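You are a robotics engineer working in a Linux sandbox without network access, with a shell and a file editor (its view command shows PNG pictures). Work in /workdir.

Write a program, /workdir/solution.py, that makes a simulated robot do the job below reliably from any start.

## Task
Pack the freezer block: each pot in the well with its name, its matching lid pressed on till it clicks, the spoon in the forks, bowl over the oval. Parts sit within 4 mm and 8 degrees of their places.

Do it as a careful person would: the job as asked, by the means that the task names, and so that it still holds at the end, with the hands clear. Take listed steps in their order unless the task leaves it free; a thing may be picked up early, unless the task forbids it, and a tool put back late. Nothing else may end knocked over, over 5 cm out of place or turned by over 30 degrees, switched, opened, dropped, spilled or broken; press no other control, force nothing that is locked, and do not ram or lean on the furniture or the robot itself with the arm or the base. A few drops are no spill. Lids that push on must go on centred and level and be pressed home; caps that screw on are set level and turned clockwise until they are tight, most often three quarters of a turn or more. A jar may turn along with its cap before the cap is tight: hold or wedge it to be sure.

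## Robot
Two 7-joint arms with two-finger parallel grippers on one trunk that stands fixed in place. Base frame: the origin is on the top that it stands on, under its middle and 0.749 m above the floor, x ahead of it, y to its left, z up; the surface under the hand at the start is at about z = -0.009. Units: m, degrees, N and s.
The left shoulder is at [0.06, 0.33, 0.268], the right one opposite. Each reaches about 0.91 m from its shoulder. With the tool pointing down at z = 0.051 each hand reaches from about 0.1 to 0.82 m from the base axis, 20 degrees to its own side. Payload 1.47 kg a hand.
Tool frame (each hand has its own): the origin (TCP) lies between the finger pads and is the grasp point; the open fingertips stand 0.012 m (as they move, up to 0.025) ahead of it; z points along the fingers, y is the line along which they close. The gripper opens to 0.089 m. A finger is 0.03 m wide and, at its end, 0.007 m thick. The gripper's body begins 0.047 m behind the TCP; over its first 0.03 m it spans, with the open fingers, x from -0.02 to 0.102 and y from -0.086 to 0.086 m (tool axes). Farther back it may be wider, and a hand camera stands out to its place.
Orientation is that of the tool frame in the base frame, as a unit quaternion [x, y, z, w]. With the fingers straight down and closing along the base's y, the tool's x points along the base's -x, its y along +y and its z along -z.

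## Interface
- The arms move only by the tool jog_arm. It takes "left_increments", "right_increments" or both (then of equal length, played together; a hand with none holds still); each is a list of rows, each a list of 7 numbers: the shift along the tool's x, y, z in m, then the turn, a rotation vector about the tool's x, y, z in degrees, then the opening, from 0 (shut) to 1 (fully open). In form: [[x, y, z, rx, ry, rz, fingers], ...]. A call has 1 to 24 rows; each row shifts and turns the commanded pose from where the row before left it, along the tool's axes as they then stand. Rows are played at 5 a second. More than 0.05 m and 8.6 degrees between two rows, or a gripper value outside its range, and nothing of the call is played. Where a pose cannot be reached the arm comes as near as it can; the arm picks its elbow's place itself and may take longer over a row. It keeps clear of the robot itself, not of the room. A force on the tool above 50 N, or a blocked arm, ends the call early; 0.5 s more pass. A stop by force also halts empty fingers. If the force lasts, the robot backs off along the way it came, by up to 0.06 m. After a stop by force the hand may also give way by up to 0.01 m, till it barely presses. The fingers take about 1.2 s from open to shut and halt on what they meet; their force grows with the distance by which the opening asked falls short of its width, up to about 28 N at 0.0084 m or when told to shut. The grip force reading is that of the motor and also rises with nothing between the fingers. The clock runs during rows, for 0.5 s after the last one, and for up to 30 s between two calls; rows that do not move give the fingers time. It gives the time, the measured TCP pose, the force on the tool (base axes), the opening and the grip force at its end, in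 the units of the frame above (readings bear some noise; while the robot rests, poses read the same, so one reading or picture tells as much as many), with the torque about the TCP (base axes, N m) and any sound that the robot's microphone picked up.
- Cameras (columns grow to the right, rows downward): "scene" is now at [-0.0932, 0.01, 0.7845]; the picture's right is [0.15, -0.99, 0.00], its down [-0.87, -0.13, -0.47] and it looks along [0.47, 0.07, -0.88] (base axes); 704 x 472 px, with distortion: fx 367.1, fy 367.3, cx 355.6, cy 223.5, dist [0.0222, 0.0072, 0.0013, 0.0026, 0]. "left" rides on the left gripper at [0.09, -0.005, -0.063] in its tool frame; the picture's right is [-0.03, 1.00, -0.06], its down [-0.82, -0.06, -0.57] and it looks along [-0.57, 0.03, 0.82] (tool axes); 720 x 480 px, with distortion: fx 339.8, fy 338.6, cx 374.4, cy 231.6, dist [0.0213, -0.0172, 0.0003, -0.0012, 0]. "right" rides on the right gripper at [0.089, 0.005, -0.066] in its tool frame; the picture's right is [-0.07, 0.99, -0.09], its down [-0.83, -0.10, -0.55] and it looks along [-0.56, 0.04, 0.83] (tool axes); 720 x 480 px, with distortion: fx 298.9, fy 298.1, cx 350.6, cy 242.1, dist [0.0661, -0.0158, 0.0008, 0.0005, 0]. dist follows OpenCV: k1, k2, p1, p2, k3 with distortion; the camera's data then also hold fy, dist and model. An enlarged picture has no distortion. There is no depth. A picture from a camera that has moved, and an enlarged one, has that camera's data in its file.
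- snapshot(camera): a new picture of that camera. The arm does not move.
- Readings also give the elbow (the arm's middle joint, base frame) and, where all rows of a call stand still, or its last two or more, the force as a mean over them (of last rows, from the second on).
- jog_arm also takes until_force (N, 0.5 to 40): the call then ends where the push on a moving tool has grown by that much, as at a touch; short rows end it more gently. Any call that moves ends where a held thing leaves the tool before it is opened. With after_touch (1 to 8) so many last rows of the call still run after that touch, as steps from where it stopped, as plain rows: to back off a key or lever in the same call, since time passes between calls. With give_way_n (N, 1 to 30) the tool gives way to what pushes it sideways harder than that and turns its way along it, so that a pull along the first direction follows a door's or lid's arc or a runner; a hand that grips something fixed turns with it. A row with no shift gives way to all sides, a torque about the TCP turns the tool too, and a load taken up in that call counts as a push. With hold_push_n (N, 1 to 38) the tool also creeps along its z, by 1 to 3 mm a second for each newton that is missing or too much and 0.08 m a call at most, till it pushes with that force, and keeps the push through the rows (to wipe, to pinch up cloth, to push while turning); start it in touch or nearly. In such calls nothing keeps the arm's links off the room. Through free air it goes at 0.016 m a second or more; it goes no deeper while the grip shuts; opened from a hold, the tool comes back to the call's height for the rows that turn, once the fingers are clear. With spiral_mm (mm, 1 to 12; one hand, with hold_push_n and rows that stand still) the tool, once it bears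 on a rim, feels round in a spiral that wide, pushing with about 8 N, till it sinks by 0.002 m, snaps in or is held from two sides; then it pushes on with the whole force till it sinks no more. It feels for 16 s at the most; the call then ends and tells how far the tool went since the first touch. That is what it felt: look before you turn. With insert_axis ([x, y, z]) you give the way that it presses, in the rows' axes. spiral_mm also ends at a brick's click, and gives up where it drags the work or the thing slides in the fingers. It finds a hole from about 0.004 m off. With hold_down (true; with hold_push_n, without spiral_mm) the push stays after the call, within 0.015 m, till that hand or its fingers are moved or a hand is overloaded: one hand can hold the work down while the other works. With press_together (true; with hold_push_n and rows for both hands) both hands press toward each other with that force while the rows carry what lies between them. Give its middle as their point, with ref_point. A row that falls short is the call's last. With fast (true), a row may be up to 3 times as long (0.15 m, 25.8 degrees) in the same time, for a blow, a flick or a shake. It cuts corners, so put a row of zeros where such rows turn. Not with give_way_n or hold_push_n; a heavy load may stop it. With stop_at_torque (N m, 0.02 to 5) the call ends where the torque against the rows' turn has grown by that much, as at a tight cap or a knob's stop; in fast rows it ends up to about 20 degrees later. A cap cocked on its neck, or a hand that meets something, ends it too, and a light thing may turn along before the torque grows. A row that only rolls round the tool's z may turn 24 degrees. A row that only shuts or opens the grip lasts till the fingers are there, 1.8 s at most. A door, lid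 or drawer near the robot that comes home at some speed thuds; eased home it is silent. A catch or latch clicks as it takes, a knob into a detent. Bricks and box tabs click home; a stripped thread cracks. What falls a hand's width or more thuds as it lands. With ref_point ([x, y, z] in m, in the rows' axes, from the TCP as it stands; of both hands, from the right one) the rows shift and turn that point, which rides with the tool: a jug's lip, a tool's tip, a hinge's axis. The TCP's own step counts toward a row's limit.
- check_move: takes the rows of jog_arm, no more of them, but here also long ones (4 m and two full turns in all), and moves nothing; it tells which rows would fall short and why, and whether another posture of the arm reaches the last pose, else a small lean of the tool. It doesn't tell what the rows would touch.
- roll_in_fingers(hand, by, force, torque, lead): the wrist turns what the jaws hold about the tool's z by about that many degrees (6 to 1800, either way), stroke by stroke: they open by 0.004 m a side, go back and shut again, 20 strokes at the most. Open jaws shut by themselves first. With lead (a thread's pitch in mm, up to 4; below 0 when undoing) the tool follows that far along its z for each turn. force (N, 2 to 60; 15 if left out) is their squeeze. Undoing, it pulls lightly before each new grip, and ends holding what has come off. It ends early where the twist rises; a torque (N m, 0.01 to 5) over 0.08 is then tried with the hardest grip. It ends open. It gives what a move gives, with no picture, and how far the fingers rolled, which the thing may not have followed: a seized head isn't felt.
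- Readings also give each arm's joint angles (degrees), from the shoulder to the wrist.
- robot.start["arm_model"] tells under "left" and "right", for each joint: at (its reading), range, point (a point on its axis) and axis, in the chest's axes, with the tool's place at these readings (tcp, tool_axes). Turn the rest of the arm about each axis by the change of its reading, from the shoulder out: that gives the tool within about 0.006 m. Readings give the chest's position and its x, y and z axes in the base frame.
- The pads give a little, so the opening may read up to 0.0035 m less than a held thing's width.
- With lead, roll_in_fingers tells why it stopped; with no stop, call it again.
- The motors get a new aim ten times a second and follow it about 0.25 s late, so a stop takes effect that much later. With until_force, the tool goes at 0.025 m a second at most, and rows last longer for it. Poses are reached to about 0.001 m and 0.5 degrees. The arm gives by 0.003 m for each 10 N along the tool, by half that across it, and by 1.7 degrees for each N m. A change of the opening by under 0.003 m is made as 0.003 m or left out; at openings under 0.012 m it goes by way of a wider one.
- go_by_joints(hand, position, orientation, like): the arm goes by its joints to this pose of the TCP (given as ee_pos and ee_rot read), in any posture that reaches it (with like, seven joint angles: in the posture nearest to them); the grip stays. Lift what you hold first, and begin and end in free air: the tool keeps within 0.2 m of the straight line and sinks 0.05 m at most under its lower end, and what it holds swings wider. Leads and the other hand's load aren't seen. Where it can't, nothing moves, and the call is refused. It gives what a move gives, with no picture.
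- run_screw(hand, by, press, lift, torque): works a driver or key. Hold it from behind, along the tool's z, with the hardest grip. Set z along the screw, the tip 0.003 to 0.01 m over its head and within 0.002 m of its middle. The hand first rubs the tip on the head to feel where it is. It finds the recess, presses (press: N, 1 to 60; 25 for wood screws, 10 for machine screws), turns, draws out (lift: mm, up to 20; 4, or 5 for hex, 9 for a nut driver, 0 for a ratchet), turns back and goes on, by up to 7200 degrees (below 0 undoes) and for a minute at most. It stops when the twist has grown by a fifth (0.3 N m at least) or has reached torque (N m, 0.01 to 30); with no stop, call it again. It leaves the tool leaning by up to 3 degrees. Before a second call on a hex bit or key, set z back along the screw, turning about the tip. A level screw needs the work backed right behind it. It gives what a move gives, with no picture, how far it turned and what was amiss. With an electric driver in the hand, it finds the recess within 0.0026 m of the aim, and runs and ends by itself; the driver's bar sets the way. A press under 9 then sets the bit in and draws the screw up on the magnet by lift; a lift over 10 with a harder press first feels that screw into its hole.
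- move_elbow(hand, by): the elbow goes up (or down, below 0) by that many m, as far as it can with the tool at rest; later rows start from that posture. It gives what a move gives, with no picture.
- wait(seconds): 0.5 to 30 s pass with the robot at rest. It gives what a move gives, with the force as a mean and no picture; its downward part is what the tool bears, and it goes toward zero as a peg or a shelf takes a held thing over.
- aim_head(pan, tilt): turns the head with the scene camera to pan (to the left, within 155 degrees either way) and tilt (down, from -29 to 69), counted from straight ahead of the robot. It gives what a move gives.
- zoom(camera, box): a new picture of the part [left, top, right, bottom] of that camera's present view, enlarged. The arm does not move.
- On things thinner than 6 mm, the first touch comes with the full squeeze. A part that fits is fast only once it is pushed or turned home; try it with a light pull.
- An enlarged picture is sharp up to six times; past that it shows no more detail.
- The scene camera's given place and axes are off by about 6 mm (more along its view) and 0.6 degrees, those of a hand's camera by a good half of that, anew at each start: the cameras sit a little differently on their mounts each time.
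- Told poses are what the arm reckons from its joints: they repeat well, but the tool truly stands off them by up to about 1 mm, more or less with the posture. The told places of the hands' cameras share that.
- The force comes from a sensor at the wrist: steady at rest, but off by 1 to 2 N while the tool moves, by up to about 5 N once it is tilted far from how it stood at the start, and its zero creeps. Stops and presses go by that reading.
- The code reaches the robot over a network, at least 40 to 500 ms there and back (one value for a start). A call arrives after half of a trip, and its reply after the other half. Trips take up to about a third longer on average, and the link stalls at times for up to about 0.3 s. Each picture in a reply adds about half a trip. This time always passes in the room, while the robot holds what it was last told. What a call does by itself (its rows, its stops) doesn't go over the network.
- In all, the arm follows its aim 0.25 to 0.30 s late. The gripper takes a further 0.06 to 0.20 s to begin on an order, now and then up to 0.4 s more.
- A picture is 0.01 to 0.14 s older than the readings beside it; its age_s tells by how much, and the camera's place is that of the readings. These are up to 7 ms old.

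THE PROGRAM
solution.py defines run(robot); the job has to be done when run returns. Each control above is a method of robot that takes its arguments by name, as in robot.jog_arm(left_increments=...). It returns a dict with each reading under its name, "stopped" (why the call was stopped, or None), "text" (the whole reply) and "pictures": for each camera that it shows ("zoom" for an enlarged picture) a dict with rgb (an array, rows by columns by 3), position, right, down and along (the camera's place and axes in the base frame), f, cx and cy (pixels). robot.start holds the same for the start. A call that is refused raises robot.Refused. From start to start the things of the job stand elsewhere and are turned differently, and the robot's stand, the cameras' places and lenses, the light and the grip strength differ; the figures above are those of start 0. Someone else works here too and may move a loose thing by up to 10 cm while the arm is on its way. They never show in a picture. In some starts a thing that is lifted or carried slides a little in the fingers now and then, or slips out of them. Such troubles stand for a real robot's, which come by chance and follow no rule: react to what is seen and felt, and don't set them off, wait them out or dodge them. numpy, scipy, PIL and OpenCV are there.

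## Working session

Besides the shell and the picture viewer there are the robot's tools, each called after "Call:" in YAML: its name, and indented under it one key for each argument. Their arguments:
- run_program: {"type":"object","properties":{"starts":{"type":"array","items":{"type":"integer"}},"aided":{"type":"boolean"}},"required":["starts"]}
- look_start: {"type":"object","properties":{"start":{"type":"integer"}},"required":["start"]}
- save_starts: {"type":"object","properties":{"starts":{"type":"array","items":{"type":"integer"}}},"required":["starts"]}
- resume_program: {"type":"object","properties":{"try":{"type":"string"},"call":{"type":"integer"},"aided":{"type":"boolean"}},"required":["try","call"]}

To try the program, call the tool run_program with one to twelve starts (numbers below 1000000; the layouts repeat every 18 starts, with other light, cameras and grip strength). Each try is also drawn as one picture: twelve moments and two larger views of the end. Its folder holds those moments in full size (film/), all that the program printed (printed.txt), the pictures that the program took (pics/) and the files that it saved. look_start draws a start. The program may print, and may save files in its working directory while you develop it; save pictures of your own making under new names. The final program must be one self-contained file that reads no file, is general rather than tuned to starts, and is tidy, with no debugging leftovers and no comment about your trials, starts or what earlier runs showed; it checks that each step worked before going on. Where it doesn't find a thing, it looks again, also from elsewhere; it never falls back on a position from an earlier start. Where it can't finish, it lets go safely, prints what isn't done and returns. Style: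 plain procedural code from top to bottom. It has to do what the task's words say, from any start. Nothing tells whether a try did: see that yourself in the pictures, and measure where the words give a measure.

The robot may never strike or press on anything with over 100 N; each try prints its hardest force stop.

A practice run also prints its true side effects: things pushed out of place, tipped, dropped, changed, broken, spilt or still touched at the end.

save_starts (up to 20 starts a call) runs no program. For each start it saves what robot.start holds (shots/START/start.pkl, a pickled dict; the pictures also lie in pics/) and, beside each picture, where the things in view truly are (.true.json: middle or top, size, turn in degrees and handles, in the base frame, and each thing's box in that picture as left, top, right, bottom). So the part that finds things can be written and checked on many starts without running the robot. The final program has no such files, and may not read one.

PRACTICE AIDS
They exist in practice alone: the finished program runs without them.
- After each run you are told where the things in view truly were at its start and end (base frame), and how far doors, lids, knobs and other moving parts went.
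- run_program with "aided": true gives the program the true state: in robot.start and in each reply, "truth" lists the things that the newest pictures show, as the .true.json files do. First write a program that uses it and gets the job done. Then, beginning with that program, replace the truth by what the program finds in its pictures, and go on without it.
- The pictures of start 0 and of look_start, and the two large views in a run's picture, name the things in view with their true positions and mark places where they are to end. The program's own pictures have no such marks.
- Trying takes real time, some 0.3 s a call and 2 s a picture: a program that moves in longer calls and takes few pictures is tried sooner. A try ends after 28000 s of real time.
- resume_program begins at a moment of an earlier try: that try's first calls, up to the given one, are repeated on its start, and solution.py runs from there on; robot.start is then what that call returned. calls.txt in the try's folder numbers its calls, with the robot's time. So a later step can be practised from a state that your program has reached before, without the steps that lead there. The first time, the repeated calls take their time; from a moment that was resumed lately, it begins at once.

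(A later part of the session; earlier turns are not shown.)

```bash
cd /workdir && cat p1.py
```

```text
"""Pack the freezer block: pots into their wells, lids pressed on, the spoon into the forks.

Poses are 4 x 4 matrices in the base frame. A tool pose has a heading (where its camera side
points) and a lean about the closing axis. Part sizes are nominal and are multiplied by the scale
that is measured on the block. `w` holds the robot and all that is known about the scene.
"""
from functools import partial
from itertools import chain, islice, product
from types import SimpleNamespace

import cv2
import numpy as np
from numpy.linalg import inv, norm
from scipy import ndimage
from scipy.optimize import least_squares, linear_sum_assignment
from scipy.sparse import coo_matrix
from scipy.sparse.csgraph import dijkstra
from scipy.spatial.transform import Rotation

MM = 0.001


# ---------------------------------------------------------------------------------- geometry

def pose(point=(0, 0, 0), turn=(0, 0, 0)):
    matrix = np.eye(4)
    matrix[:3, :3] = cv2.Rodrigues(np.radians(np.array(turn, float)))[0]
    matrix[:3, 3] = point
    return matrix


def tool_pose(point, heading, lean=0):
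    return pose(point, (0, 0, heading)) @ pose(turn=(180, 0, 0)) @ pose(turn=(0, lean, 0))


def apply(matrix, points):
    return np.asarray(points) @ matrix[:3, :3].T + matrix[:3, 3]


def raised(matrix, by):
    return pose((0, 0, by)) @ matrix


def turn_between(first, second):
    return Rotation.from_matrix(first[:3, :3].T @ second[:3, :3]).as_rotvec(degrees=True)


def gap_between(first, second):
    return norm(first[:3, 3] - second[:3, 3])


def tilt_of(matrix):
    return np.degrees(np.arccos(np.clip(matrix[2, 2], -1, 1)))


def azimuth(vector):
    return np.degrees(np.arctan2(vector[1], vector[0]))


def direction(degrees):
    return np.stack([np.cos(np.radians(degrees)), np.sin(np.radians(degrees))], -1)


def unit(vector):
    return vector / (norm(vector) + 1e-12)


def angle_about(axis, first, second):
    return azimuth((first @ second, np.linalg.det([axis, first, second])))


def wrap(degrees):
    return (degrees + 180) % 360 - 180


def lathe(*profile):
    """Points of a round piece from (radius, height) pairs in mm."""
    circle = direction(np.arange(0, 360, 10))
    return np.vstack([np.c_[circle * r, np.full(len(circle), z)] for r, z in profile]) * MM


def box(xs, ys, zs):
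    """All points with these coordinates in mm."""
    return np.array(list(product(xs, ys, zs)), float) * MM


# ------------------------------------------------------------------- the parts and the robot

FOODS = {"orange": "carrot", "green": "pea", "purple": "beetroot",
         "yellow": "pumpkin", "red": "tomato", "brown": "lentil"}
# A colour is a complex number: its angle is the hue, its length the saturation.
PRIMARIES = np.exp(2j * np.pi / 3 * np.arange(3))
COLOURS = {name: saturation * np.exp(1j * np.radians(hue)) for name, hue, saturation in (
    ("red", 4, 0.38), ("orange", 25, 0.36), ("brown", 22, 0.21), ("yellow", 46, 0.31),
    ("green", 115, 0.22), ("purple", -88, 0.17), ("pink", -13, 0.16), ("teal", 188, 0.2))}

# A part is a list of convex pieces about its middle, each with its paint.
SHAPES = {
    "pot": [(lathe((22, -23), (23, -22), (23, -4)), "colour"),
            (lathe((23.1, -4), (23.1, 11)), "label"),
            (lathe((23, 11), (24.9, 13.5), (24.9, 15.5), (22.4, 23)), "colour")],
    "lid": [(lathe((26, -6), (26, 4.5), (25.5, 5.6), (24.5, 6)), "colour")],
    "spoon": [(lathe((7, -6.5), (10.5, -3.5), (12, 1)) * (4 / 3, 1, 1) - (54 * MM, 0, 0), "colour"),
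              (box((-39, -20), (-3.3, 3.3), (-3.5, 1.5)), "colour"),
              (np.vstack([box((-20, 70), (-4, 4), (-4, 4)), box((-17, 67), (-7, 7), (-4, 4)),
                          box((-17, 67), (-4, 4), (-7, 7))]), "white")]}
GRIP_WIDTH = {"pot": 50 * MM, "lid": 52 * MM, "spoon": 14 * MM}
GRIP_POINT = {"pot": np.array([0, 0, 14.5 * MM]), "lid": np.zeros(3),
              "spoon": np.array([25, 0, 6]) * MM}
BOWL, LID_HALF = np.array([-54 * MM, 0, 0]), 6 * MM
# Tilts at which a part that is being turned over may be let go.
PART_TURNS = {"pot": (12, 25, 90), "lid": (20, 45, 62, 84), "spoon": (30, 120)}
# Misfits up to which an outline is clearly, or just about, that of the part.
CLEAR_FIT, LOOSE_FIT = 0.25, 0.45

# The block's frame lies on its top, in the middle of the six wells.
WELLS = box((0, -80, 80), (-41, 41), (0,))
RING_MIDDLE, RING_EDGE = 27.7 * MM, 29.45 * MM
BLOCK_HEIGHT = 24 * MM
BLOCK_TOP = box((-120, 120), (-124, 82), (0,))
FORKS = [box((-10, 0), (-117, -93), (13,)), box((50, 60), (-117, -93), (13,)),
         box((-75, -72), (-114, -96), (13,)), box((72, 75), (-114, -96), (13,))]
CRADLE = np.array([0, -105, 0]) * MM
SEAT_HEIGHT = {"pot": 7 * MM, "lid": 30.2 * MM, "spoon": 7 * MM}
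SEAT_DEPTH = {"pot": 16 * MM, "lid": 6 * MM, "spoon": 13 * MM}
SEAT_SLACK = {"pot": 3 * MM, "lid": 2.5 * MM, "spoon": 3 * MM}

SHOULDERS = {"left": np.array([0.06, 0.33, 0.268]), "right": np.array([0.06, -0.33, 0.268])}
SIDE, OTHER = {"left": 1, "right": -1}, {"left": "right", "right": "left"}
UPPER_ARM, FOREARM, WRIST_OFFSET, WRIST = 0.2977, 0.3512, 0.076, np.array([0, 0, -0.247])
UPPER_ARM_CRANK, FOREARM_CRANK, ARM_RADIUS = 10.16, 12.75, 0.085
CAMERA, CAMERA_AXIS = np.array([0.09, 0, -0.064]), np.array([-0.47, 0, 0.88])
HEAD_POLE = np.linspace((-0.01, 0, 0.1), (-0.16, 0, 0.75), 12)
HAND_BODY = [box((20, 108), (-25, 25), (-47, -90)), box((-38, 38), (-55, 55), (-80, -130)),
             lathe((48, -150), (55, -247))]
# The foot, plate and pole of the head's stand, then the plate, column and plugs of each arm.
ROBOT_FEET = [lathe((56, 70)), box((-80, 74), (-26, 26), (107,)), box((-40, 15), (-18, 18), (300,))]
ROBOT_FEET += [points + shoulder * (1, 1, 0) for shoulder in SHOULDERS.values() for points in (
    box((-95, 78), (-66, 66), (5,)), lathe((65, 20)), lathe((52, 300)),
    box((-100, 0), (-35, 35), (70,)))]

FULL_WIDTH, PRESS_WIDTH, PLAY, SQUEEZE, FINGER_HALF = 0.0887, 0.014, 0.012, 0.014, 0.015
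LEANS = (0, -10, 10, -20, 20, -27, 32, 45, 60, 70)
HOVER, CARRY_GAP, TALL, OVERHANG = 0.16, 0.014, 0.09, 0.03
ROWS = 24
MAP_CORNER, MAP_SIZE, CELL = np.array([-0.3, -0.9]), (620, 900), 2 * MM
EDGE_BINS = np.linspace(0, 1.2, 121)


def tip_length(width):
    """How far the fingertips stand ahead of the TCP; the fingers swing on 55 mm links."""
    return np.sqrt(0.055 ** 2 - (width / 2 - 0.0092) ** 2) - 0.0298


def gripper_pieces(width):
    """Convex pieces of the fingers, the knuckles and the palm, in the tool's frame."""
    inner, tip = width / 2 / MM, tip_length(width) / MM
    finger = [np.vstack([box((-16, 16), (inner, inner + 7), (tip, tip - 42)),
                         box((-9, 9), (inner + 12.5,), (tip - 7, tip - 42))]),
              np.vstack([box((-12, 12), (inner, inner + 13), (tip - 40,)),
                         box((-12, 12), (inner * 0.6, inner * 0.75 + 50), (tip - 66, tip - 76))])]
    palm = box((-20, 20), (-48, 48), (-47, -77))
    return finger + [piece * (1, -1, 1) for piece in finger] + [palm]


def map_points(height):
    """The middles of the cells of a map of the table, at this height."""
    flat = np.moveaxis(np.indices(MAP_SIZE), 0, -1) * CELL + MAP_CORNER
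    return np.dstack([flat, np.full(MAP_SIZE, height)])


def cells_of(points):
    cells = np.rint((points[:, :2] - MAP_CORNER) / CELL).astype(int)
    return tuple(np.clip(cells, 0, np.subtract(MAP_SIZE, 1)).T)


def pieces_of(w, thing, place=None):
    place = thing.pose if place is None else place
    return [apply(place, points * w.scale) for points, _ in SHAPES[thing.kind]]


def seat_of(w, thing):
    """The pose in which the thing is to end."""
    point = CRADLE if thing.kind == "spoon" else w.wells[thing.colour]
    return w.block @ pose((point + (0, 0, SEAT_HEIGHT[thing.kind])) * w.scale)


def located(w):
    return [thing for thing in w.things if thing.pose is not None]


# ---------------------------------------------------------------------------------- pictures

def call(w, name, **arguments):
    reply = getattr(w.robot, name)(**arguments)
    if "left_ee_pos" in reply:
        w.reading = reply
    if w.current and any(sound in str(reply.get("heard")) for sound in ("snap", "click")):
        w.current.clicked = True
    w.blockages += "blocked" in str(reply.get("stopped"))
    return reply


def measured(w, hand):
    turn = Rotation.from_quat(w.reading[hand + "_ee_rot"]).as_rotvec(degrees=True)
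    return pose(w.reading[hand + "_ee_pos"], turn)


def project(view, points):
    local = (np.asarray(points) - view.pose[:3, 3]) @ view.pose[:3, :3]
    return local[..., :2] / np.maximum(local[..., 2:], 0.01) * view.focal + view.centre


def back_project(view, pixels, height):
    """The points at this height that the pixels show."""
    flat = (np.asarray(pixels) - view.centre) / view.focal
    rays = flat @ view.pose[:3, :2].T + view.pose[:3, 2]
    return view.pose[:3, 3] + rays * (height - view.pose[2, 3]) / np.minimum(rays[..., 2:], -0.01)


def sample(image, pixels, border=0):
    pixels = np.clip(pixels, -9, 9999).astype(np.float32)
    return cv2.remap(image, pixels, None, cv2.INTER_LINEAR, borderValue=border)


def fill(image, pixels, value=1.0):
    outline = cv2.convexHull(np.round(np.clip(pixels, -9999, 9999)).astype(np.int32))
    cv2.fillConvexPoly(image, outline, float(value))


def blurred(image, sigma):
    return cv2.GaussianBlur(image, (0, 0), sigma)


def grown(image, radius):
    size = 2 * int(round(radius)) + 1
    return cv2.dilate(image, cv2.getStructuringElement(cv2.MORPH_ELLIPSE, (size, size)))


def silhouette(view, pieces, margin):
    """Where the pieces show in the picture, widened by the margin."""
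    image = np.zeros(view.rgb.shape[:2], np.float32)
    spread = np.vstack([np.eye(3), -np.eye(3)]) * margin
    for points in pieces:
        fill(image, project(view, (points[:, None] + spread).reshape(-1, 3)))
    return image


def chroma_of(rgb):
    return rgb @ PRIMARIES / (rgb.sum(-1) + 20)


def median_colour(chroma):
    return np.median(chroma.real) + 1j * np.median(chroma.imag)


def resembles(chroma, tint):
    return (abs(chroma) > 0.09) & (abs(chroma - tint) < 0.04 + abs(tint) / 4)


def colour_cost(seen, name):
    ratio = seen / COLOURS[name] + 1e-6
    return (np.angle(ratio, deg=True) / 9) ** 2 + (np.log(abs(ratio)) / 0.25) ** 2


def make_view(w, camera, picture):
    """A white-balanced pinhole picture, with a mask of what the gripper hides."""
    axes = Rotation.from_matrix(np.array([picture[k] for k in ("right", "down", "along")]).T)
    told = pose(picture["position"], axes.as_rotvec(degrees=True))
    focal = np.array([picture["f"], picture.get("fy", picture["f"])])
    centre = np.array([picture["cx"], picture["cy"]]) - 0.5
    matrix = np.array([[focal[0], 0, centre[0]], [0, focal[1], centre[1]], [0, 0, 1]])
    distortion = np.array(picture.get("dist", np.zeros(5)), float)
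    rgb = blurred(np.float32(picture["rgb"]), 0.7)
    some = rgb[::4, ::4].reshape(-1, 3)
    grey = some[(abs(chroma_of(some)) < 0.09) & (some.min(1) > 20) & (some.max(1) < 245)]
    if len(grey):
        rgb /= np.median(grey / grey.mean(1, keepdims=True), 0)
    view = SimpleNamespace(camera=camera, told=told, pose=told @ w.mount[camera], focal=focal,
                           centre=centre, rgb=cv2.undistort(rgb, matrix, distortion))
    view.hidden = np.float32(cv2.undistort(np.ones_like(rgb[..., 0]), matrix, distortion) < 0.99)
    if camera in SHOULDERS:
        tool, pieces = measured(w, camera), gripper_pieces(w.reading[camera + "_width"])
        gripper = silhouette(view, [apply(tool, points) for points in pieces], 0.8 * MM)
        view.hidden = np.maximum(view.hidden, gripper)
    return view


def look(w, camera):
    return make_view(w, camera, call(w, "snapshot", camera=camera)["pictures"][camera])


def look_closer(w, view, point, radius):
    """An enlarged picture of what lies within the radius of a point."""
    size = np.array(view.rgb.shape[1::-1])
    share = 2 * radius * view.focal[1] / apply(inv(view.pose), point)[2] / size[1]
    half = size * np.clip(share, 1 / 6, 0.9) / 2
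    middle = np.clip(project(view, point), half, size - half)
    corners = [int(value) for value in (*(middle - half), *(middle + half))]
    reply = call(w, "zoom", camera=view.camera, box=corners)
    return make_view(w, view.camera, reply["pictures"]["zoom"])


# ------------------------------------------------------------------------- finding the block

def search_block(view, near):
    """The pose and scale at which a white top with six coloured rings best fits the picture."""
    height = BLOCK_HEIGHT if near is None else near[2, 3]
    yaws = np.arange(0, 360, 2) if near is None else azimuth(near[:, 0]) + np.arange(-6, 7, 2)
    rgb = sample(view.rgb * (1 - view.hidden[..., None]), project(view, map_points(height)))
    white = np.clip(rgb.mean(-1) / np.percentile(view.rgb, 97) / 0.6, 0, 1)
    colour = np.float32(np.clip(abs(chroma_of(rgb)) / 0.08, 0, 1))
    distance = norm(np.mgrid[-22:23, -22:23], axis=0) * CELL
    inside, ring, around = (band / band.sum() for band in (
        np.exp(-((distance - radius) / 0.003) ** 2) for radius in (0.016, RING_MIDDLE, 0.038)))
    rings = cv2.filter2D(colour, -1, ring - inside - around / 2) * cv2.filter2D(white, -1, around)
    peaks = np.argwhere(rings == ndimage.maximum_filter(rings, 15))
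    peaks = peaks[np.argsort(-rings[tuple(peaks.T)])[:20]]
    border = np.vstack([box((-112, 112), (-100, -20, 60), (0,)), box((-95, 95), (-116, 75), (0,))])
    marks = np.vstack([WELLS, border, 1.25 * border - 0.25 * border.mean(0)])
    best = (-np.inf, None, None)
    for yaw, scale in product(yaws, np.arange(0.88, 1.15, 0.02)):
        offsets = apply(pose(turn=(0, 0, yaw)), marks * scale)[:, :2] / CELL
        middles = (peaks[:, None] - offsets[:len(WELLS)]).reshape(-1, 2)
        wells, on, off = np.split((middles[:, None] + offsets)[..., ::-1], (len(WELLS), -len(border)), 1)
        scores = (3 * sample(rings, wells).clip(0, 0.3).mean(1)
                  + (sample(white, on) - sample(white, off)).mean(1))
        if scores.max() > best[0]:
            middle = middles[scores.argmax()] * CELL + MAP_CORNER
            best = (scores.max(), pose((*middle, height), (0, 0, yaw)), scale)
    return best[1:]


def ring_edges(view, covered, block, scale, reach):
    """Pixels on the rings' outer edges, the well of each, and how many could have been seen."""
    spokes = np.tile(lathe((1000, 0)), (len(WELLS), 1))
    wells = np.repeat(np.arange(len(WELLS)), len(spokes) // len(WELLS))
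    step, pad = 0.1 * MM, 17
    radii = RING_EDGE * scale + np.arange(-reach - pad * step, reach + pad * step, step)
    points = WELLS[wells, None] * scale + spokes[:, None] * radii[:, None]
    pixels = project(view, apply(block, points))
    rgb = ndimage.gaussian_filter1d(sample(view.rgb, pixels), 3, axis=1)
    pale, saturation, blocked = rgb.min(-1), abs(chroma_of(rgb)), sample(covered, pixels, 1) > 0
    rows = np.arange(len(wells))
< truncated lines 345-401 >
... view.pose = view.told @ w.mount[view.camera]
        rings = [ring_errors(view, edges, w.block, w.scale) for view, edges in sightings]
        return np.r_[np.arctan(np.concatenate(rings)), 2 * x[5:] / spread]

    start = np.r_[0, 0, 0, 0, 100 * w.scale, np.zeros(len(spread))]
    errors(least_squares(errors, start).x)
    w.table = w.block[2, 3] - BLOCK_HEIGHT * w.scale
    return [seen for seen in sightings if np.median(abs(ring_errors(*seen, w.block, w.scale))) < 2]


def name_wells(w, sightings):
    """Match each food with the well whose ring has its colour."""
    wells = np.concatenate([edges.wells for _, edges in sightings])
    colours = np.concatenate([edges.colours for _, edges in sightings])
    seen = [median_colour(colours[wells == index]) for index in range(len(WELLS))]
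    costs = np.nan_to_num([[colour_cost(colour, name) for colour in seen] for name in FOODS])
    w.wells = dict(zip(FOODS, WELLS[linear_sum_assignment(costs)[1]]))


# ------------------------------------------------------------------------- finding the parts

def colour_mask(rgb, tint):
    """The share of each pixel that this colour covers, also where it fades smoothly into glare."""
    ratio = chroma_of(rgb) / tint
    same_hue = np.clip((0.095 - abs(ratio.imag * tint)) / 0.03, 0, 1)
    strong = np.clip((ratio.real - 0.35) / 0.25, 0, 1) * np.clip((2.1 - ratio.real) / 0.3, 0, 1)
    plain = same_hue * strong > 0.5
    amount = (rgb ** 2.2 @ PRIMARIES / tint).real
    smooth = norm(np.gradient(np.log(rgb.mean(-1) + 5)), axis=0) < 5.5 / len(rgb)
    pale = smooth & (same_hue > 0.5) & (ratio.real > 0.1) & (amount > np.median([0, *amount[plain]]) / 2)
    core = ndimage.binary_propagation(grown(np.float32(~plain), 3) == 0, mask=pale) | plain
    core = 1 - grown(np.float32(~core), 3)
    level = blurred(amount * core, 2.5) / (blurred(core, 2.5) + 1e-9) + 1e-9
    return np.maximum(core, same_hue * np.where(grown(core, 6), np.clip(amount / level, 0, 1), strong))


def cut_patch(w, view, thing, place, margin, size):
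    """A small square view of the thing: +1 where its colour shows and -1 on a white handle."""
    radius = norm(np.vstack(pieces_of(w, thing, np.eye(4))), axis=1).max() + margin
    ray = apply(inv(view.pose), place[:3, 3])
    turn = Rotation.align_vectors([ray], [(0, 0, 1)])[0].as_rotvec(degrees=True)
    patch = SimpleNamespace(pose=view.pose @ pose(turn=turn), centre=(size - 1) / 2,
                            focal=size / 2 * norm(ray) / radius)
    fine = (np.dstack(np.meshgrid(*[np.arange(3 * size)] * 2)) - 1) / 3
    rays = np.dstack([(fine - patch.centre) / patch.focal, np.ones(fine.shape[:2])])
    pixels = project(view, apply(patch.pose, rays))
    rgb = blurred(sample(view.rgb, pixels), 0.8)

    alike = [name for name in COLOURS if abs(np.angle(COLOURS[name] / thing.tint, deg=True)) < 16]
    others = [points for other in located(w) for points in pieces_of(w, other) if other is not thing
              and (other.colour in alike or gap_between(other.pose, view.pose) < norm(ray))]
    unknown = sample(np.maximum(view.hidden, silhouette(view, others, 1.5 * MM)), pixels, 1)
    on_block = apply(inv(w.block), back_project(view, pixels, w.block[2, 3])) / w.scale
    for name in w.wells.keys() & alike:
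        unknown[abs(norm(on_block - w.wells[name], axis=-1) - RING_MIDDLE) < 4 * MM] = 1

    chroma, middle = chroma_of(rgb), norm(rays[..., :2], axis=-1) * norm(ray) < radius - margin
    own = middle & (unknown == 0) & resembles(chroma, thing.tint)
    target = colour_mask(rgb, median_colour(chroma[own]) if own.any() else thing.tint)
    dark = np.zeros_like(target)
    if thing.kind == "spoon":
        bright = rgb.min(-1)
        ground = ndimage.grey_opening(np.where(unknown > 0, 255, bright), int(size * 0.05 / radius))
        block = apply(w.block, np.vstack([BLOCK_TOP, BLOCK_TOP - (0, 0, BLOCK_HEIGHT)]) * w.scale)
        dark = (1 - sample(silhouette(view, [block], 4 * MM), pixels)) * (ground < 0.5 * bright.max())
        target -= np.clip((bright / (ground + 4) - 1.5) / 0.4, 0, 1) * (abs(chroma) < 0.07) * dark
    patch.target, patch.weight, patch.dark = (
        cv2.resize(np.float32(image), (size, size), interpolation=cv2.INTER_AREA).ravel()
        for image in (target, 1 - unknown, dark))
    patch.pixels = fine[1::3, 1::3].reshape(-1, 2)
    return patch


def render(w, patch, thing, place, softness):
    """What the patch would show with the thing at this place."""
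    pieces = pieces_of(w, thing, place)
    if norm((apply(inv(w.block), place[:3, 3]) - WELLS * w.scale)[:, :2], axis=1).min() < 0.015:
        pieces = [np.maximum(points, (-9, -9, w.block[2, 3] - 2 * MM)) for points in pieces]
    image = np.zeros(len(patch.pixels))
    paints = [{"colour": 1, "label": 0, "white": -patch.dark}[p] for _, p in SHAPES[thing.kind]]
    for index in np.argsort([-norm(points.mean(0) - patch.pose[:3, 3]) for points in pieces]):
        corners = project(patch, pieces[index])
        corners = corners[cv2.convexHull(np.float32(corners), returnPoints=False).ravel()]
        normals = (np.roll(corners, -1, 0) - corners)[:, ::-1] * (1, -1)
        normals /= norm(normals, axis=1, keepdims=True) + 1e-12
        outside = (normals @ patch.pixels.T - (normals * corners).sum(1)[:, None]).max(0)
        image += (paints[index] - image) * np.clip(0.5 - outside / softness, 0, 1)
    return image


def mismatch(w, patch, thing, place):
    return (render(w, patch, thing, place, 2) - patch.target) ** 2 @ patch.weight


def fit_pose(w, thing, views, place, freedoms, stiffness=0.02):
    """Move the thing along the freedoms (rows: mm and degrees) until its outline fits the views.

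    Gives the pose and the misfit, which is the share of the thing's area that does not agree.
    """
    change = np.zeros(len(freedoms))

    def changed(x):
        twist = x @ freedoms
        return pose(place[:3, 3] + twist[:3] * MM, twist[3:]) @ pose(-place[:3, 3]) @ place

    def errors(x):
        images = [(render(w, patch, thing, changed(x), softness) - patch.target) * patch.weight
                  for patch in patches]
        return np.concatenate(images + [stiffness * x])

    for margin, size, softness in ((0.018, 32, 2.5), (0.007, 64, 1.3)):
        size += size // 2 * (thing.kind == "spoon")
        patches = [cut_patch(w, view, thing, changed(change), margin, size) for view in views]
        change = least_squares(errors, change, x_scale=4, ftol=2e-4, max_nfev=20).x
    wrong = area = 5
    for patch in patches:
        image = render(w, patch, thing, changed(change), softness)
        near = grown(abs(image).reshape(size, size), size / 12).ravel()
        wrong += (abs(image - patch.target) * near) @ patch.weight
        area += abs(image) @ patch.weight
    return changed(change), wrong / area


SLIDING, ANY_WAY = np.eye(6)[[0, 1, 5]], np.diag([1, 1, 1, 3, 3, 3])


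def fit_on_table(w, thing, view, pixel):
    """The upright pose on the table that best explains the coloured spot at this pixel."""
    heights = np.vstack(pieces_of(w, thing, np.eye(4)))[:, 2]
    middle = w.table - heights.min()
    point = (*back_project(view, pixel, middle + 0.7 * heights.max())[:2], middle)
    place = pose(point)
    if thing.kind == "spoon":
        patch = cut_patch(w, view, thing, place, 0.06, 80)
        place = min((pose(point, (0, 0, yaw)) @ pose(-BOWL * w.scale) for yaw in range(0, 360, 5)),
                    key=lambda guess: mismatch(w, patch, thing, guess))
    return fit_pose(w, thing, [view], place, SLIDING)


def chroma_inside(w, view, thing):
    return chroma_of(view.rgb[silhouette(view, pieces_of(w, thing), 0) > view.hidden])


def stray_colour(w, view, known, centres, radius):
    """A mask of the colour near the centres that the known things don't account for."""
    chroma = chroma_of(view.rgb)
    mask = (abs(chroma) > 0.1) & (abs(np.angle(chroma / COLOURS["teal"], deg=True)) > 48)
    pieces = [points for thing in known for points in pieces_of(w, thing)]
    mask &= np.maximum(view.hidden, silhouette(view, pieces, 6 * MM)) == 0
    points = back_project(view, np.argwhere(mask)[:, ::-1], w.table)
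    mask[mask] = norm((points[:, None] - centres)[..., :2], axis=-1).min(1) < radius
    return np.uint8(mask)


def take_spot(w, view, mask):
    """Take the thickest spot out of the mask and give its pixel; None if only slivers are left."""
    thickness = cv2.distanceTransform(np.pad(mask, 1), cv2.DIST_L2, 5)[1:-1, 1:-1]
    _, radius, _, pixel = cv2.minMaxLoc(thickness)
    depth = apply(inv(view.pose), back_project(view, pixel, w.table))[2]
    cv2.circle(mask, pixel, int(1.5 * radius + 1), 0, -1)
    return np.array(pixel) if radius * depth / view.focal[0] > 6 * MM and radius > 1.9 else None


def conclude(w, seen, views):
    """Give a sighting the kind that fits best, and its colour where glare dulls that least."""
    seen.kind = min(seen.fits, key=lambda kind: seen.fits[kind][1])
    seen.pose, seen.misfit = seen.fits[seen.kind]
    inside = np.concatenate([chroma_inside(w, view, seen) for view in views])
    inside = inside[(abs(inside) > 0.1) & (abs(np.angle(inside / seen.tint, deg=True)) < 20)]
    if len(inside):
        seen.tint = median_colour(inside[abs(inside) >= np.percentile(abs(inside), 60)])


def sight_things(w, view, mask):
    """Describe each stray coloured spot: its colour, and how well each kind of part fits it."""
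    sightings = []
    for _ in range(30):
        pixel = take_spot(w, view, mask)
        if pixel is None:
            break
        point = back_project(view, pixel, w.table + 0.02)
        core, around = (chroma_of(sample(view.rgb, project(view, point + lathe((r, 0)))[None]))
                        for r in (4, 60))
        tint = median_colour(core)
        if np.median(abs(around)) > 0.08 or min(colour_cost(tint, name) for name in COLOURS) > 16:
            continue
        close = look_closer(w, view, point, 0.15) if view.camera == "scene" else view
        seen = SimpleNamespace(tint=tint, fits={}, camera=view.camera, checked=False)
        for seen.kind in ("pot", "lid") + ("spoon",) * int(colour_cost(tint, "pink") < 9):
            seen.fits[seen.kind] = fit_on_table(w, seen, close, project(close, point))
        conclude(w, seen, [close])
        mask[silhouette(view, pieces_of(w, seen), 6 * MM) > 0] = 0
        sightings.append(seen)
    return sightings


def shows(w, view, thing):
    """Whether the thing's colour is seen where the thing is believed to be."""
    chroma = chroma_inside(w, view, thing)
    return np.sum(abs(chroma - thing.tint) < 0.6 * abs(thing.tint)) > 0.12 * len(chroma)


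def note_table_edges(w, view):
    """Count, for each outward direction and distance, the dark-to-light edge along that line."""
    grid = np.moveaxis(np.mgrid[-1.2:1.2:0.005, -1.2:1.2:0.005, 0:1][..., 0], 0, -1)
    pixels = project(view, grid + (0, 0, w.table))
    visible = grown(sample(view.hidden, pixels, 1), 6) == 0
    light = blurred(np.log(sample(view.rgb.mean(-1), pixels) + 5), 1.5)
    near = light[visible & (norm(grid - (0.25, 0, 0), axis=-1) < 0.3)]
    if len(near):
        slope, darkest = np.gradient(light), -grown(-light, 4)
        edge = visible & (norm(slope, axis=0) > 0.04) & (darkest < np.percentile(near, 30) + 0.6)
        points, normals = grid[edge][:, :2], azimuth(slope)[edge]
        for angle, counts in enumerate(w.edge_counts):
            distances = points[abs(wrap(normals - angle)) < 10] @ direction(angle)
            counts += np.histogram(distances, EDGE_BINS)[0]


def place_walls(w):
    """Fit the table's four edges; a wall may stand at any but the one behind the robot."""
    on_table = [*SHOULDERS.values(), np.zeros(3)]
    on_table += [thing.pose[:3, 3] for thing in located(w) if not thing.tumbled]
    least = (direction(np.arange(360)) @ np.array(on_table)[:, :2].T).max(1, keepdims=True)
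    counts = (w.edge_counts + 1) * (EDGE_BINS[:-1] > least + 0.03)
    first = counts.max(1).reshape(4, 90).sum(0).argmax()
    angles = sorted(range(first, 360, 90), key=lambda angle: abs(wrap(angle)))[:3]
    w.walls = direction(angles), EDGE_BINS[counts[angles].argmax(1)]


def overhang(w, points):
    """How far the points stand out past the edges at which there may be a wall."""
    normals, distances = w.walls
    return (points[..., :2] @ normals.T - distances).max(-1)


def note_bare_table(w, view):
    """Add to the map of where the table is known to go on, free of anything large."""
    pixels = project(view, map_points(w.table))
    visible = sample(view.hidden, pixels, 1) == 0
    if not (visible & w.bare).any():
        return
    brightness = blurred(sample(view.rgb.max(-1), pixels), 3)
    level = np.percentile(brightness[visible & w.bare], 25)
    alike = np.uint8(visible & (brightness < 1.6 * level))
    regions = ndimage.label(grown(1 - grown(1 - alike, 8), 8) | w.bare)[0]
    joined = np.uint8(np.isin(regions, np.unique(regions[w.bare])))
    w.bare = (grown(1 - grown(joined, 22), 22) == 0) & (overhang(w, map_points(0)) < 0)


def match_things(things, sightings):
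    """Pairs of a thing and the sighting that has its colour and its outline."""
    costs = np.full((len(things), len(sightings)), 40.0)
    for (row, thing), (column, seen) in product(enumerate(things), enumerate(sightings)):
        if thing.kind in seen.fits:
            misfit = seen.fits[thing.kind][1]
            outline = 30 * np.tanh(2 * misfit) + 8 * np.log(misfit / seen.misfit)
            costs[row, column] = min(40, colour_cost(seen.tint, thing.colour) + outline)
    return [(things[row], sightings[column]) for row, column in zip(*linear_sum_assignment(costs))
            if costs[row, column] < 40]


def notice_moves(w, view):
    """Give their new places to parts that have left the old ones; True if there were any."""
    gone = [thing for thing in located(w) if not thing.held and not shows(w, view, thing)]
    if not gone:
        return False
    mask = stray_colour(w, view, located(w), [thing.pose[:3, 3] for thing in gone], 0.15)
    moves = [(thing, seen) for thing, seen in match_things(gone, sight_things(w, view, mask))
             if seen.kind == thing.kind and seen.misfit < CLEAR_FIT]
    for thing, seen in moves:
        thing.pose, thing.packed = seen.pose, False
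    return bool(moves)


def follow_block(w, view):
    """Update the block's pose, and with it that of the packed parts; False if it is not seen."""
    found = refine_block(w, view, w.block, w.scale, (4, 2, 1.5))
    if found is None:
        found = spot_block(w, view)
        found = found and refine_block(w, view, found[0], w.scale, (3, 2, 1.5))
    if found is None or abs(found[0][2, 3] - w.block[2, 3]) > 0.01:
        return False
    block = found[0]
    block[:3, 3] = back_project(view, project(view, block[:3, 3]), w.block[2, 3])
    for thing in located(w):
        if thing.packed:
            thing.pose = block @ inv(w.block) @ thing.pose
    w.block = block
    return True
```

```bash
cd /workdir && cat p2.py
```

```text
# ------------------------------------------------------------------------------------ moving

def polar_of(hand, tool):
    """A tool pose as its arm sees it: the wrist's bearing and distance, height, twist and tilt."""
    wrist = apply(tool, WRIST) - SHOULDERS[hand]
    heading = azimuth(tool[:, 1]) + 90
    tilt = turn_between(tool_pose((0, 0, 0), heading), tool)
    return np.r_[azimuth(wrist), norm(wrist[:2]), tool[2, 3], wrap(heading - azimuth(wrist)), tilt]


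def from_polar(hand, bearing, distance, height, twist, *tilt):
    tool = tool_pose((0, 0, height), bearing + twist) @ pose(turn=tilt)
    tool[:2, 3] = (SHOULDERS[hand] - apply(tool, WRIST))[:2] + distance * direction(bearing)
    return tool


def posture(hand, tool):
    """Joint angles, elbow and wrist centre for a tool pose, with the arm in an upright plane."""
    flange, along = apply(tool, WRIST) - SHOULDERS[hand], tool[:3, 2]
    forearm = unit(flange * (1, 1, 0))
    for _ in range(8):
        across = unit(forearm - forearm @ along * along)
        wrist = flange - WRIST_OFFSET * across
        span = np.clip(norm(wrist), 0.1, UPPER_ARM + FOREARM - MM)
        outward, up = unit(wrist * (1, 1, 0)), np.array([0, 0, 1])
        upper = azimuth((wrist[2], wrist @ outward)) - np.degrees(
            np.arccos((UPPER_ARM ** 2 + span ** 2 - FOREARM ** 2) / (2 * UPPER_ARM * span)))
        elbow = UPPER_ARM * direction(upper) @ (up, outward)
        lower = azimuth(np.array([up, outward]) @ (wrist - elbow)) + FOREARM_CRANK
        forearm = direction(lower) @ (up, outward)
    hinge = np.cross(across, along)
    joints = [-SIDE[hand] * azimuth(wrist), upper - UPPER_ARM_CRANK, 0, lower - upper + UPPER_ARM_CRANK,
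              -SIDE[hand] * angle_about(-forearm, hinge, np.cross(up, outward)),
              angle_about(hinge, forearm, along), -SIDE[hand] * angle_about(along, across, tool[:3, 0])]
    return SimpleNamespace(joints=np.array(joints), span=norm(wrist),
                           elbow=SHOULDERS[hand] + elbow, wrist=SHOULDERS[hand] + wrist)


def blend(first, second, share):
    between = first @ pose(turn=share * turn_between(first, second))
    between[:3, 3] += share * (second - first)[:3, 3]
    return between


def rows_through(w, hand, poses):
    rows = [[*(inv(first) @ second)[:3, 3], *turn_between(first, second), w.opening[hand]]
            for first, second in zip(poses, poses[1:])]
    return {hand + "_increments": np.round(rows, 7).tolist()}


def in_reach(w, hand, path):
    picks = np.linspace(0, len(path) - 1, min(len(path), ROWS))
    poses = [w.aim[hand]] + [path[round(index)] for index in picks]
    try:
        return "fall short" not in call(w, "check_move", **rows_through(w, hand, poses))["text"]
    except w.robot.Refused:
        return False


def move(w, hand, goals, step=0.048, **options):
    """Move in straight lines through the goals; True if the hand got there without a stop."""
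    poses = [w.aim[hand]]
    for goal in goals:
        start = poses[-1]
        count = int(max(gap_between(start, goal) / step, norm(turn_between(start, goal)) / 8.5)) + 1
        poses += [blend(start, goal, (index + 1) / count) for index in range(count)]
    for first in range(0, len(poses) - 1, ROWS - 1):
        part = poses[first:first + ROWS]
        reply = call(w, "jog_arm", **rows_through(w, hand, part + part[-1:]), **options)
        off = gap_between(part[-1], measured(w, hand))
        trusted = off < 1.2 * MM and not reply["stopped"] and "give_way_n" not in options
        w.aim[hand] = blend(part[-1], measured(w, hand), 0.3 if trusted else 1)
        if reply["stopped"] or off > 0.012:
            return False
    return True


def set_fingers(w, hand, width):
    opening = float(np.clip(width / FULL_WIDTH, 0, 1))
    if opening != w.opening[hand]:
        w.opening[hand] = opening
        move(w, hand, [w.aim[hand]])


def hover_over(w, tool, height=HOVER):
    """The pose straight above, at which the TCP stays this high however the wrist turns."""
    return raised(tool, w.table + height - apply(tool, WRIST)[2] - WRIST[2])


def rise(w, hand, height):
    """Go straight up until the hand hovers at least this high above the table."""
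    goal = hover_over(w, w.aim[hand], height)
    return goal[2, 3] < w.aim[hand][2, 3] + 3 * MM or move(w, hand, [goal], step=0.025)


def kept_clear(hand, tool):
    """The pose drawn in or out until the wrist passes between the arm's foot and the head's pole."""
    bearing, distance, *rest = polar_of(hand, tool)
    aside = abs(bearing - azimuth(HEAD_POLE[3] - SHOULDERS[hand]))
    return from_polar(hand, bearing, np.clip(distance, 0.222, 0.228 + (aside / 45) ** 3), *rest)


def swing(w, hand, goal):
    """The way to the goal round the shoulder, above the table and clear of the head's stand."""
    ends = np.array([polar_of(hand, tool) for tool in (w.aim[hand], goal)])
    ends[0, 2] = max(ends[0, 2], w.table + HOVER)
    path = np.linspace(*ends, int(np.ptp(ends[:, 0]) / 10) + 2)[:-1]
    return [kept_clear(hand, from_polar(hand, *values)) for values in path] + [goal]


def swing_to(w, hand, goal):
    """Bring the empty hand through free air to the goal and set its arm upright."""
    path = swing(w, hand, goal)
    beyond = [overhang(w, apply(tool, np.vstack(HAND_BODY))).max() for tool in path]
    if max(beyond) > max(OVERHANG, beyond[0]) or not rise(w, hand, HOVER):
        return False
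    for tool in path[:0:-6][::-1]:
        try:
            call(w, "go_by_joints", hand=hand, position=tool[:3, 3].tolist(),
                 orientation=Rotation.from_matrix(tool[:3, :3]).as_quat().tolist(),
                 like=posture(hand, tool).joints.tolist())
        except w.robot.Refused:
            return False
        w.aim[hand] = measured(w, hand) if w.reading["stopped"] else tool
        if w.reading["stopped"]:
            return False
    return norm(w.reading[hand + "_elbow"] - posture(hand, goal).elbow) < 0.06


def lookout(hand, bearing):
    """A high pose from which the hand's camera overlooks the table."""
    return from_polar(hand, SIDE[hand] * bearing, 0.24, 0.6, 0, 0, 22, 0)


def park(w, hand):
    """Take the hand out of the way of the other arm and of the scene camera."""
    bearing = min(range(-60, 61, 10), key=lambda b: abs(b) / 30 + strain(w, hand, lookout(hand, b)))
    tool = lookout(hand, bearing)
    return gap_between(w.aim[hand], tool) < 0.07 or swing_to(w, hand, tool)


def park_both(w):
    for hand in sorted(SHOULDERS, key=lambda hand: w.aim[hand][2, 3]):
        park(w, hand)


def travel(w, hand, goal):
    park(w, OTHER[hand])
    return swing_to(w, hand, goal)


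def overviews(w):
    """Pictures of the whole table from ever more places."""
    for bearing, camera in [*product([None], w.mount), *product((-65, 60, 120), SHOULDERS)]:
        if bearing is None:
            park_both(w)
        else:
            tool = lookout(camera, bearing)
            if wall_cost(w, camera, tool) > 5 or not travel(w, camera, tool):
                continue
        view = look(w, camera)
        note_bare_table(w, view)
        yield view


# ---------------------------------------------------------------------------------- planning

def ramp(value, easy, limit):
    """A cost that is 0 up to `easy`, 1 at `limit` and infinite beyond it."""
    share = max(0, (value - easy) / (limit - easy))
    return share ** 2 if share <= 1 else np.inf


def wall_cost(w, hand, tool, arm=None):
    """A cost for an elbow or a hand that stands out where there may be a wall."""
    elbow = (arm or posture(hand, tool)).elbow
    beyond = overhang(w, elbow) + ARM_RADIUS, overhang(w, apply(tool, np.vstack(HAND_BODY))).max()
    return 5 * (max(0, *beyond) / OVERHANG) ** 2


def strain(w, hand, tool):
    """How awkward a tool pose is for the arm."""
    arm, flange = posture(hand, tool), apply(tool, WRIST)
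    bearing, _, _, _, roll, bend, twist = arm.joints
    forearm = np.vstack([np.linspace(arm.elbow, arm.wrist, 6), flange])
    costs = (3 * ramp(arm.span, 0.24, 0.142), 3 * ramp(arm.span, 0.52, 0.635),
             ramp(norm((arm.wrist - SHOULDERS[hand])[:2]), 0.16, 0.11),
             2 * ramp(norm((flange - SHOULDERS[OTHER[hand]])[:2]), 0.25, 0.19),
             2 * ramp(norm(forearm[:, None] - HEAD_POLE, axis=-1).min(), 0.17, 0.105),
             ramp(abs(bearing), 90, 165), ramp(abs(roll), 30, 110), 2 * ramp(bend, 30, 10),
             2 * ramp(abs(twist), 0, 162), (180 - tilt_of(tool)) / 15)
    return sum(costs) + wall_cost(w, hand, tool, arm)


def surface_points(pieces):
    """Points spread over convex pieces."""
    shares = np.linspace(0, 1, 9)[:, None, None, None]
    points = [(piece[::1 + len(piece) // 40, None] * shares + piece * (1 - shares)).reshape(-1, 3)
              for piece in pieces]
    points = np.vstack([*pieces, *points])
    return points[np.unique(np.round(points / 0.009), axis=0, return_index=True)[1]]


def hand_points(width, play):
    """Points of the whole hand, with the fingers at this width and opened by the play."""
    fingers = [np.vstack(pair) for pair in zip(gripper_pieces(width), gripper_pieces(width + play))]
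    return np.vstack([*fingers, surface_points(fingers + HAND_BODY)])


def height_maps(w, *spared):
    """Heights of all that stands on the table, but for the spared parts, with growing margins."""
    solids = ROBOT_FEET + [apply(w.block, points * w.scale) for points in [BLOCK_TOP] + FORKS]
    for thing in located(w):
        if not any(thing is other for other in spared):
            solids.extend(pieces_of(w, thing))
    maps = [np.full(MAP_SIZE, w.table, np.float32)]
    for points in sorted(solids, key=lambda points: points[:, 2].max()):
        fill(maps[0], np.transpose(cells_of(points)[::-1]), points[:, 2].max())
    for radius in (1, 2, 2, 4):
        maps.append(grown(maps[-1], radius))
    return np.array(maps)


def room_for(w, thing):
    """The hand's shape, and the height maps that count for gripping, carrying and seating a thing."""
    def maps_at(place):
        under = [other for other in located(w) if norm((other.pose - place)[:2, 3]) < 0.012]
        return height_maps(w, thing, *under)

    return SimpleNamespace(body=hand_points(GRIP_WIDTH[thing.kind] * w.scale, PLAY),
                           gripping=maps_at(thing.pose), carrying=height_maps(w, thing),
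                           seating=maps_at(seat_of(w, thing)))


def overlap(maps, points):
    """How far the points would have to be raised to clear each map."""
    return (maps[(..., *cells_of(points))] - points[:, 2]).max(-1)


def pose_cost(w, maps, body, hand, tool):
    """The arm's strain, plus a cost for a hand that is near things or over unknown ground."""
    cost = strain(w, hand, tool)
    if cost < np.inf:
        points = apply(tool, body)
        cost += np.where(overlap(maps, points) > 0, (np.inf, 40, 5, 2, 0.7), 0).sum()
        cost += 6 * np.sqrt(1 - w.bare[cells_of(points)].mean())
    return cost


def best_few(options, count):
    """The cheapest of these (cost, tool pose, ...) that differ from each other."""
    chosen = []
    for option in sorted(options, key=lambda option: option[0]):
        if option[0] == np.inf or len(chosen) == count:
            break
        if all(norm(turn_between(option[1], other[1])) > 35 or gap_between(option[1], other[1]) > 0.06
               for other in chosen):
            chosen.append(option)
    return chosen


def grasps_of(w, room, thing, lean):
    """Tool poses that close across the thing's axis; in a tight spot they may be shallow or askew."""
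    axis = thing.pose[:3, 0 if thing.kind == "spoon" else 2]
    headings = range(0, 360, 10) if norm(axis[:2]) < 0.12 else azimuth(axis) + np.array([0, 180])
    width, point = GRIP_WIDTH[thing.kind] * w.scale, GRIP_POINT[thing.kind] * w.scale
    shifts = (0 if thing.kind == "pot" else np.clip(0.4 * lean, -10, 10), -11, 11)
    skews = (0, -20, 20) if thing.kind == "lid" and len(headings) == 2 else (0,)
    floor, finger = np.vstack(pieces_of(w, thing))[:, 2].min() + 2 * MM, gripper_pieces(width)[0]

    def grasp(heading, skew=0, depth=9, shift=shifts[0]):
        tool = tool_pose(apply(thing.pose, point), heading + skew, lean)
        tool = tool @ pose((shift * MM, 0, depth * MM - tip_length(width)))
        return raised(tool, max(0, floor - apply(tool, finger)[:, 2].min()))

    def clear(tool):
        return overlap(room.gripping[1], apply(tool, room.body)) < 0

    depths = (9,) if thing.kind == "spoon" else (9, 3)
    return [next(filter(clear, (grasp(heading, *way) for way in product(skews, depths, shifts))),
                 grasp(heading)) for heading in headings]


def free_spot(w, room, hand, thing):
    """A place on the table, near the thing and the block, to set the thing down for a new grip."""
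    points = map_points(w.table)
    space = ndimage.distance_transform_edt(w.bare & (room.carrying[0] < w.table + MM)) * CELL
    seat = seat_of(w, thing)
    cost = 30 * np.maximum(0, 0.1 + 0.02 * thing.tumbled - space)
    cost += sum(norm(points - place[:3, 3], axis=-1) for place in (thing.pose, seat))
    placer = min(SHOULDERS, key=lambda arm: abs(norm((seat[:3, 3] - SHOULDERS[arm])[:2]) - 0.43))
    for arm in {hand, placer}:
        distance = norm((points - SHOULDERS[arm])[..., :2], axis=-1)
        from_other = norm((points - SHOULDERS[OTHER[arm]])[..., :2], axis=-1)
        cost += 30 * (np.maximum(0, abs(distance - 0.44) - 0.17) + np.maximum(0, 0.23 - from_other))
    return points[np.unravel_index(cost.argmin(), MAP_SIZE)]


def places_for(w, room, hand, thing, grasp, spot):
    """The best few (cost, tool pose, in the seat?) at which to let go of the grasped thing.

    A thing that lies on another face is set down upright, or as far turned that way as the
    wrist allows.
    """
    held, seat, seats, stops = inv(grasp) @ thing.pose, seat_of(w, thing), [], []
    for roll, yaw in product((0, -4, 4, -8, 8), [0]) if thing.kind == "spoon" else product([0], range(0, 360, 15)):
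        tool = seat @ pose(turn=(roll, 0, yaw)) @ inv(held)
        cost = pose_cost(w, room.seating, room.body, hand, tool) + 6 * ramp(tilt_of(tool), 170, 146)
        twisting = abs(polar_of(hand, tool)[3] - polar_of(hand, grasp)[3])
        seats.append((cost + abs(roll) / 3 + twisting / 100, tool, True))
    axis = np.array([1, 0, 0]) if thing.kind == "spoon" else held[1, :3]
    slant = tilt_of(thing.pose)
    tilts = [0, round(slant, -1), *(tilt for tilt in PART_TURNS[thing.kind] if tilt < slant - 20)]
    for yaw, tilt in product(range(0, 360, 30), {*tilts, *np.negative(tilts)}):
        place = pose(spot, (0, 0, azimuth(seat[:, 0]) + yaw)) @ pose(turn=tilt * axis)
        tool = raised(place, w.table - np.vstack(pieces_of(w, thing, place))[:, 2].min()) @ inv(held)
        fall = max(0, w.table + MM - apply(tool, room.body)[:, 2].min())
        cost = 10 + abs(tilt) / 4 + 8 * ramp(fall, 0, 0.022 if slant > 150 else 0.012)
        cost += 20 * thing.regrips + (thing.kind == "spoon") * abs(wrap(yaw)) / 60
        tool = raised(tool, fall)
        stops.append((cost + pose_cost(w, room.carrying, room.body, hand, tool), tool, False))
    return best_few(seats, 3) + best_few(stops, 3)


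def low_route(w, room, hand, thing, start, goal):
    """Points on the table from start to goal, round what stands there and within the arm's reach."""
    points = map_points(w.table)[::5, ::5, :2]
    heights = room.carrying[2, ::5, ::5] - w.table
    cost = 1 + 200 * grown(heights, 7 if thing.kind == "spoon" else 5)
    cost += 60 * grown(heights * (heights > TALL), 10) + 10 * grown(np.float32(~w.bare[::5, ::5]), 5)
    gaps = np.dstack([norm(points - tool[:2, 3], axis=-1) + MM for tool in (start, goal)])
    shoulder = SHOULDERS[hand][:2]
    leans = [polar_of(hand, tool)[1] - norm(tool[:2, 3] - shoulder) for tool in (goal, start)]
    reach = norm(points - shoulder, axis=-1) + gaps @ leans / gaps.sum(-1)
    bearings = azimuth((points - shoulder).T).T
    wrists = shoulder + reach[..., None] * direction(bearings)
    cost += 5e4 * (np.maximum(0, abs(reach - 0.45) - 0.2) ** 2 + (abs(bearings) > 160))
    for centre, radius in ((SHOULDERS[OTHER[hand]], 0.24), (HEAD_POLE[3], 0.145)):
        cost += 5e4 * np.maximum(0, radius - norm(wrists - centre[:2], axis=-1)) ** 2
    nodes = np.arange(cost.size).reshape(cost.shape)
    moves = [(0, 1), (1, 0), (1, 1), (1, -1), (1, 2), (2, 1), (1, -2), (2, -1)]
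    here = np.tile(nodes[2:-2, 2:-2].ravel(), len(moves))
    offsets = np.repeat(moves, len(here) // len(moves), axis=0)
    there = here + offsets @ (cost.shape[1], 1)
    weights = (cost.flat[here] + cost.flat[there]) * norm(offsets, axis=1)
    first, last = gaps.reshape(-1, 2).argmin(0)
    graph = coo_matrix((weights, (here, there)), shape=(cost.size, cost.size))
    onward = dijkstra(graph, directed=False, indices=last, return_predecessors=True)[1]
    route = [first]
    while onward[route[-1]] >= 0:
        route.append(onward[route[-1]])
    return np.vstack([start[:2, 3], points.reshape(-1, 2)[route[1:-1]], goal[:2, 3]])


def carry_path(w, room, hand, thing, start, goal):
    """A low way for the loaded hand to just above the goal, and its strain beyond that at its ends."""
    route = low_route(w, room, hand, thing, start, goal)
    along = np.r_[0, np.cumsum(norm(np.diff(route, axis=0), axis=1))]
    ends = polar_of(hand, start), polar_of(hand, goal)
    bearing, _, _, twist, *tilt = ends[1] - ends[0]
    load = np.vstack([room.body, surface_points(pieces_of(w, thing, inv(start) @ thing.pose))])
    path = []
    for share in np.linspace(0, 1, int(max(along[-1] / 0.022, norm([bearing + twist, *tilt]) / 8)) + 2):
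        point = np.array([np.interp(share * along[-1], along, values) for values in route.T] + [0])
        polar = ends[0] + share * (ends[1] - ends[0])
        for _ in range(3):
            tool = from_polar(hand, *polar)
            tool[:3, 3] = point
            polar[:2] = polar_of(hand, tool)[:2]
        path.append(kept_clear(hand, tool) if 0 < share < 1 else tool)
    ground = np.where(room.carrying[3] > w.table + TALL, room.carrying[1], room.carrying[3])
    needed = np.array([overlap(ground, apply(tool, load)) for tool in path]) + CARRY_GAP
    needed = ndimage.grey_dilation(needed, structure=np.array([-0.03, -0.015, 0, 0, 0, -0.015, -0.03]))
    path = [raised(tool, height) for tool, height in zip(path, needed)]
    worst = max(strain(w, hand, tool) for tool in path) if needed.max() < 0.2 else np.inf
    return path, max(0, worst - min(50, max(strain(w, hand, start), strain(w, hand, goal))))


def plan_pick(w, thing):
    """Bring the hand that can best take the thing on its way above it; gives hand and grasp."""
    room, plans = room_for(w, thing), []
    for hand in SHOULDERS:
        spot = free_spot(w, room, hand, thing)
        for lean in LEANS:
            grasps = [(pose_cost(w, room.gripping, room.body, hand, tool)
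                       + sum(norm(turn_between(tool, tried)) < 25 for tried in thing.tried), tool)
                      for tool in grasps_of(w, room, thing, lean)]
            for cost, grasp in best_few(grasps, 2):
                cost += max(wall_cost(w, hand, tool) for tool in swing(w, hand, hover_over(w, grasp))[1:])
                plans += [SimpleNamespace(cost=cost + more, hand=hand, grasp=grasp, goal=goal, path=None)
                          for more, goal, _ in places_for(w, room, hand, thing, grasp, spot)]
    while plans:
        plan = min(plans, key=lambda plan: plan.cost)
        if plan.cost == np.inf:
            break
        if plan.path is None:
            plan.path, more = carry_path(w, room, plan.hand, thing, plan.grasp, plan.goal)
            plan.cost += more
        elif not travel(w, plan.hand, hover_over(w, plan.grasp)):
            plans = [other for other in plans if other.grasp is not plan.grasp]
        elif in_reach(w, plan.hand, [plan.grasp, *plan.path, plan.goal]):
            return plan.hand, plan.grasp
        else:
            plan.cost = np.inf
    return None


def views_round(w, hand, point, angles):
    """Pictures of the point from those (twist, lean, distance) that the hand can take up."""
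    maps, body = height_maps(w), hand_points(FULL_WIDTH, 0)
    for twist, lean, distance in angles:
        tool = tool_pose(point, azimuth(point - SHOULDERS[hand]) + twist, lean)
        bearing, reach, *rest = polar_of(hand, tool @ pose((-0.01, 0, -distance)))
        tool = from_polar(hand, bearing, np.clip(reach, 0.24, 0.58), *rest)
        aimed = unit(apply(inv(tool), point) - CAMERA) @ CAMERA_AXIS > 0.92
        in_sight = overlap(maps[2], np.linspace(apply(tool, CAMERA), point, 20)[:-5]) < 0
        fits = pose_cost(w, maps, body, hand, tool) < 40 and wall_cost(w, hand, tool) < 10
        if aimed and in_sight and fits and travel(w, hand, tool):
            set_fingers(w, hand, FULL_WIDTH)
            yield look(w, hand)


def close_views(w, point):
    """Up to three pictures of the point from different sides, by whichever hands can take them."""
    hands = sorted(SHOULDERS, key=lambda hand: abs(norm((point - SHOULDERS[hand])[:2]) - 0.42))
    rounds = (views_round(w, hand, point, product((-twist, 0, twist), [lean], [0.165]))
              for twist, lean in ((115, -8), (70, 22), (50, -25), (30, 40)) for hand in hands)
    return list(islice(chain.from_iterable(rounds), 3))
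```

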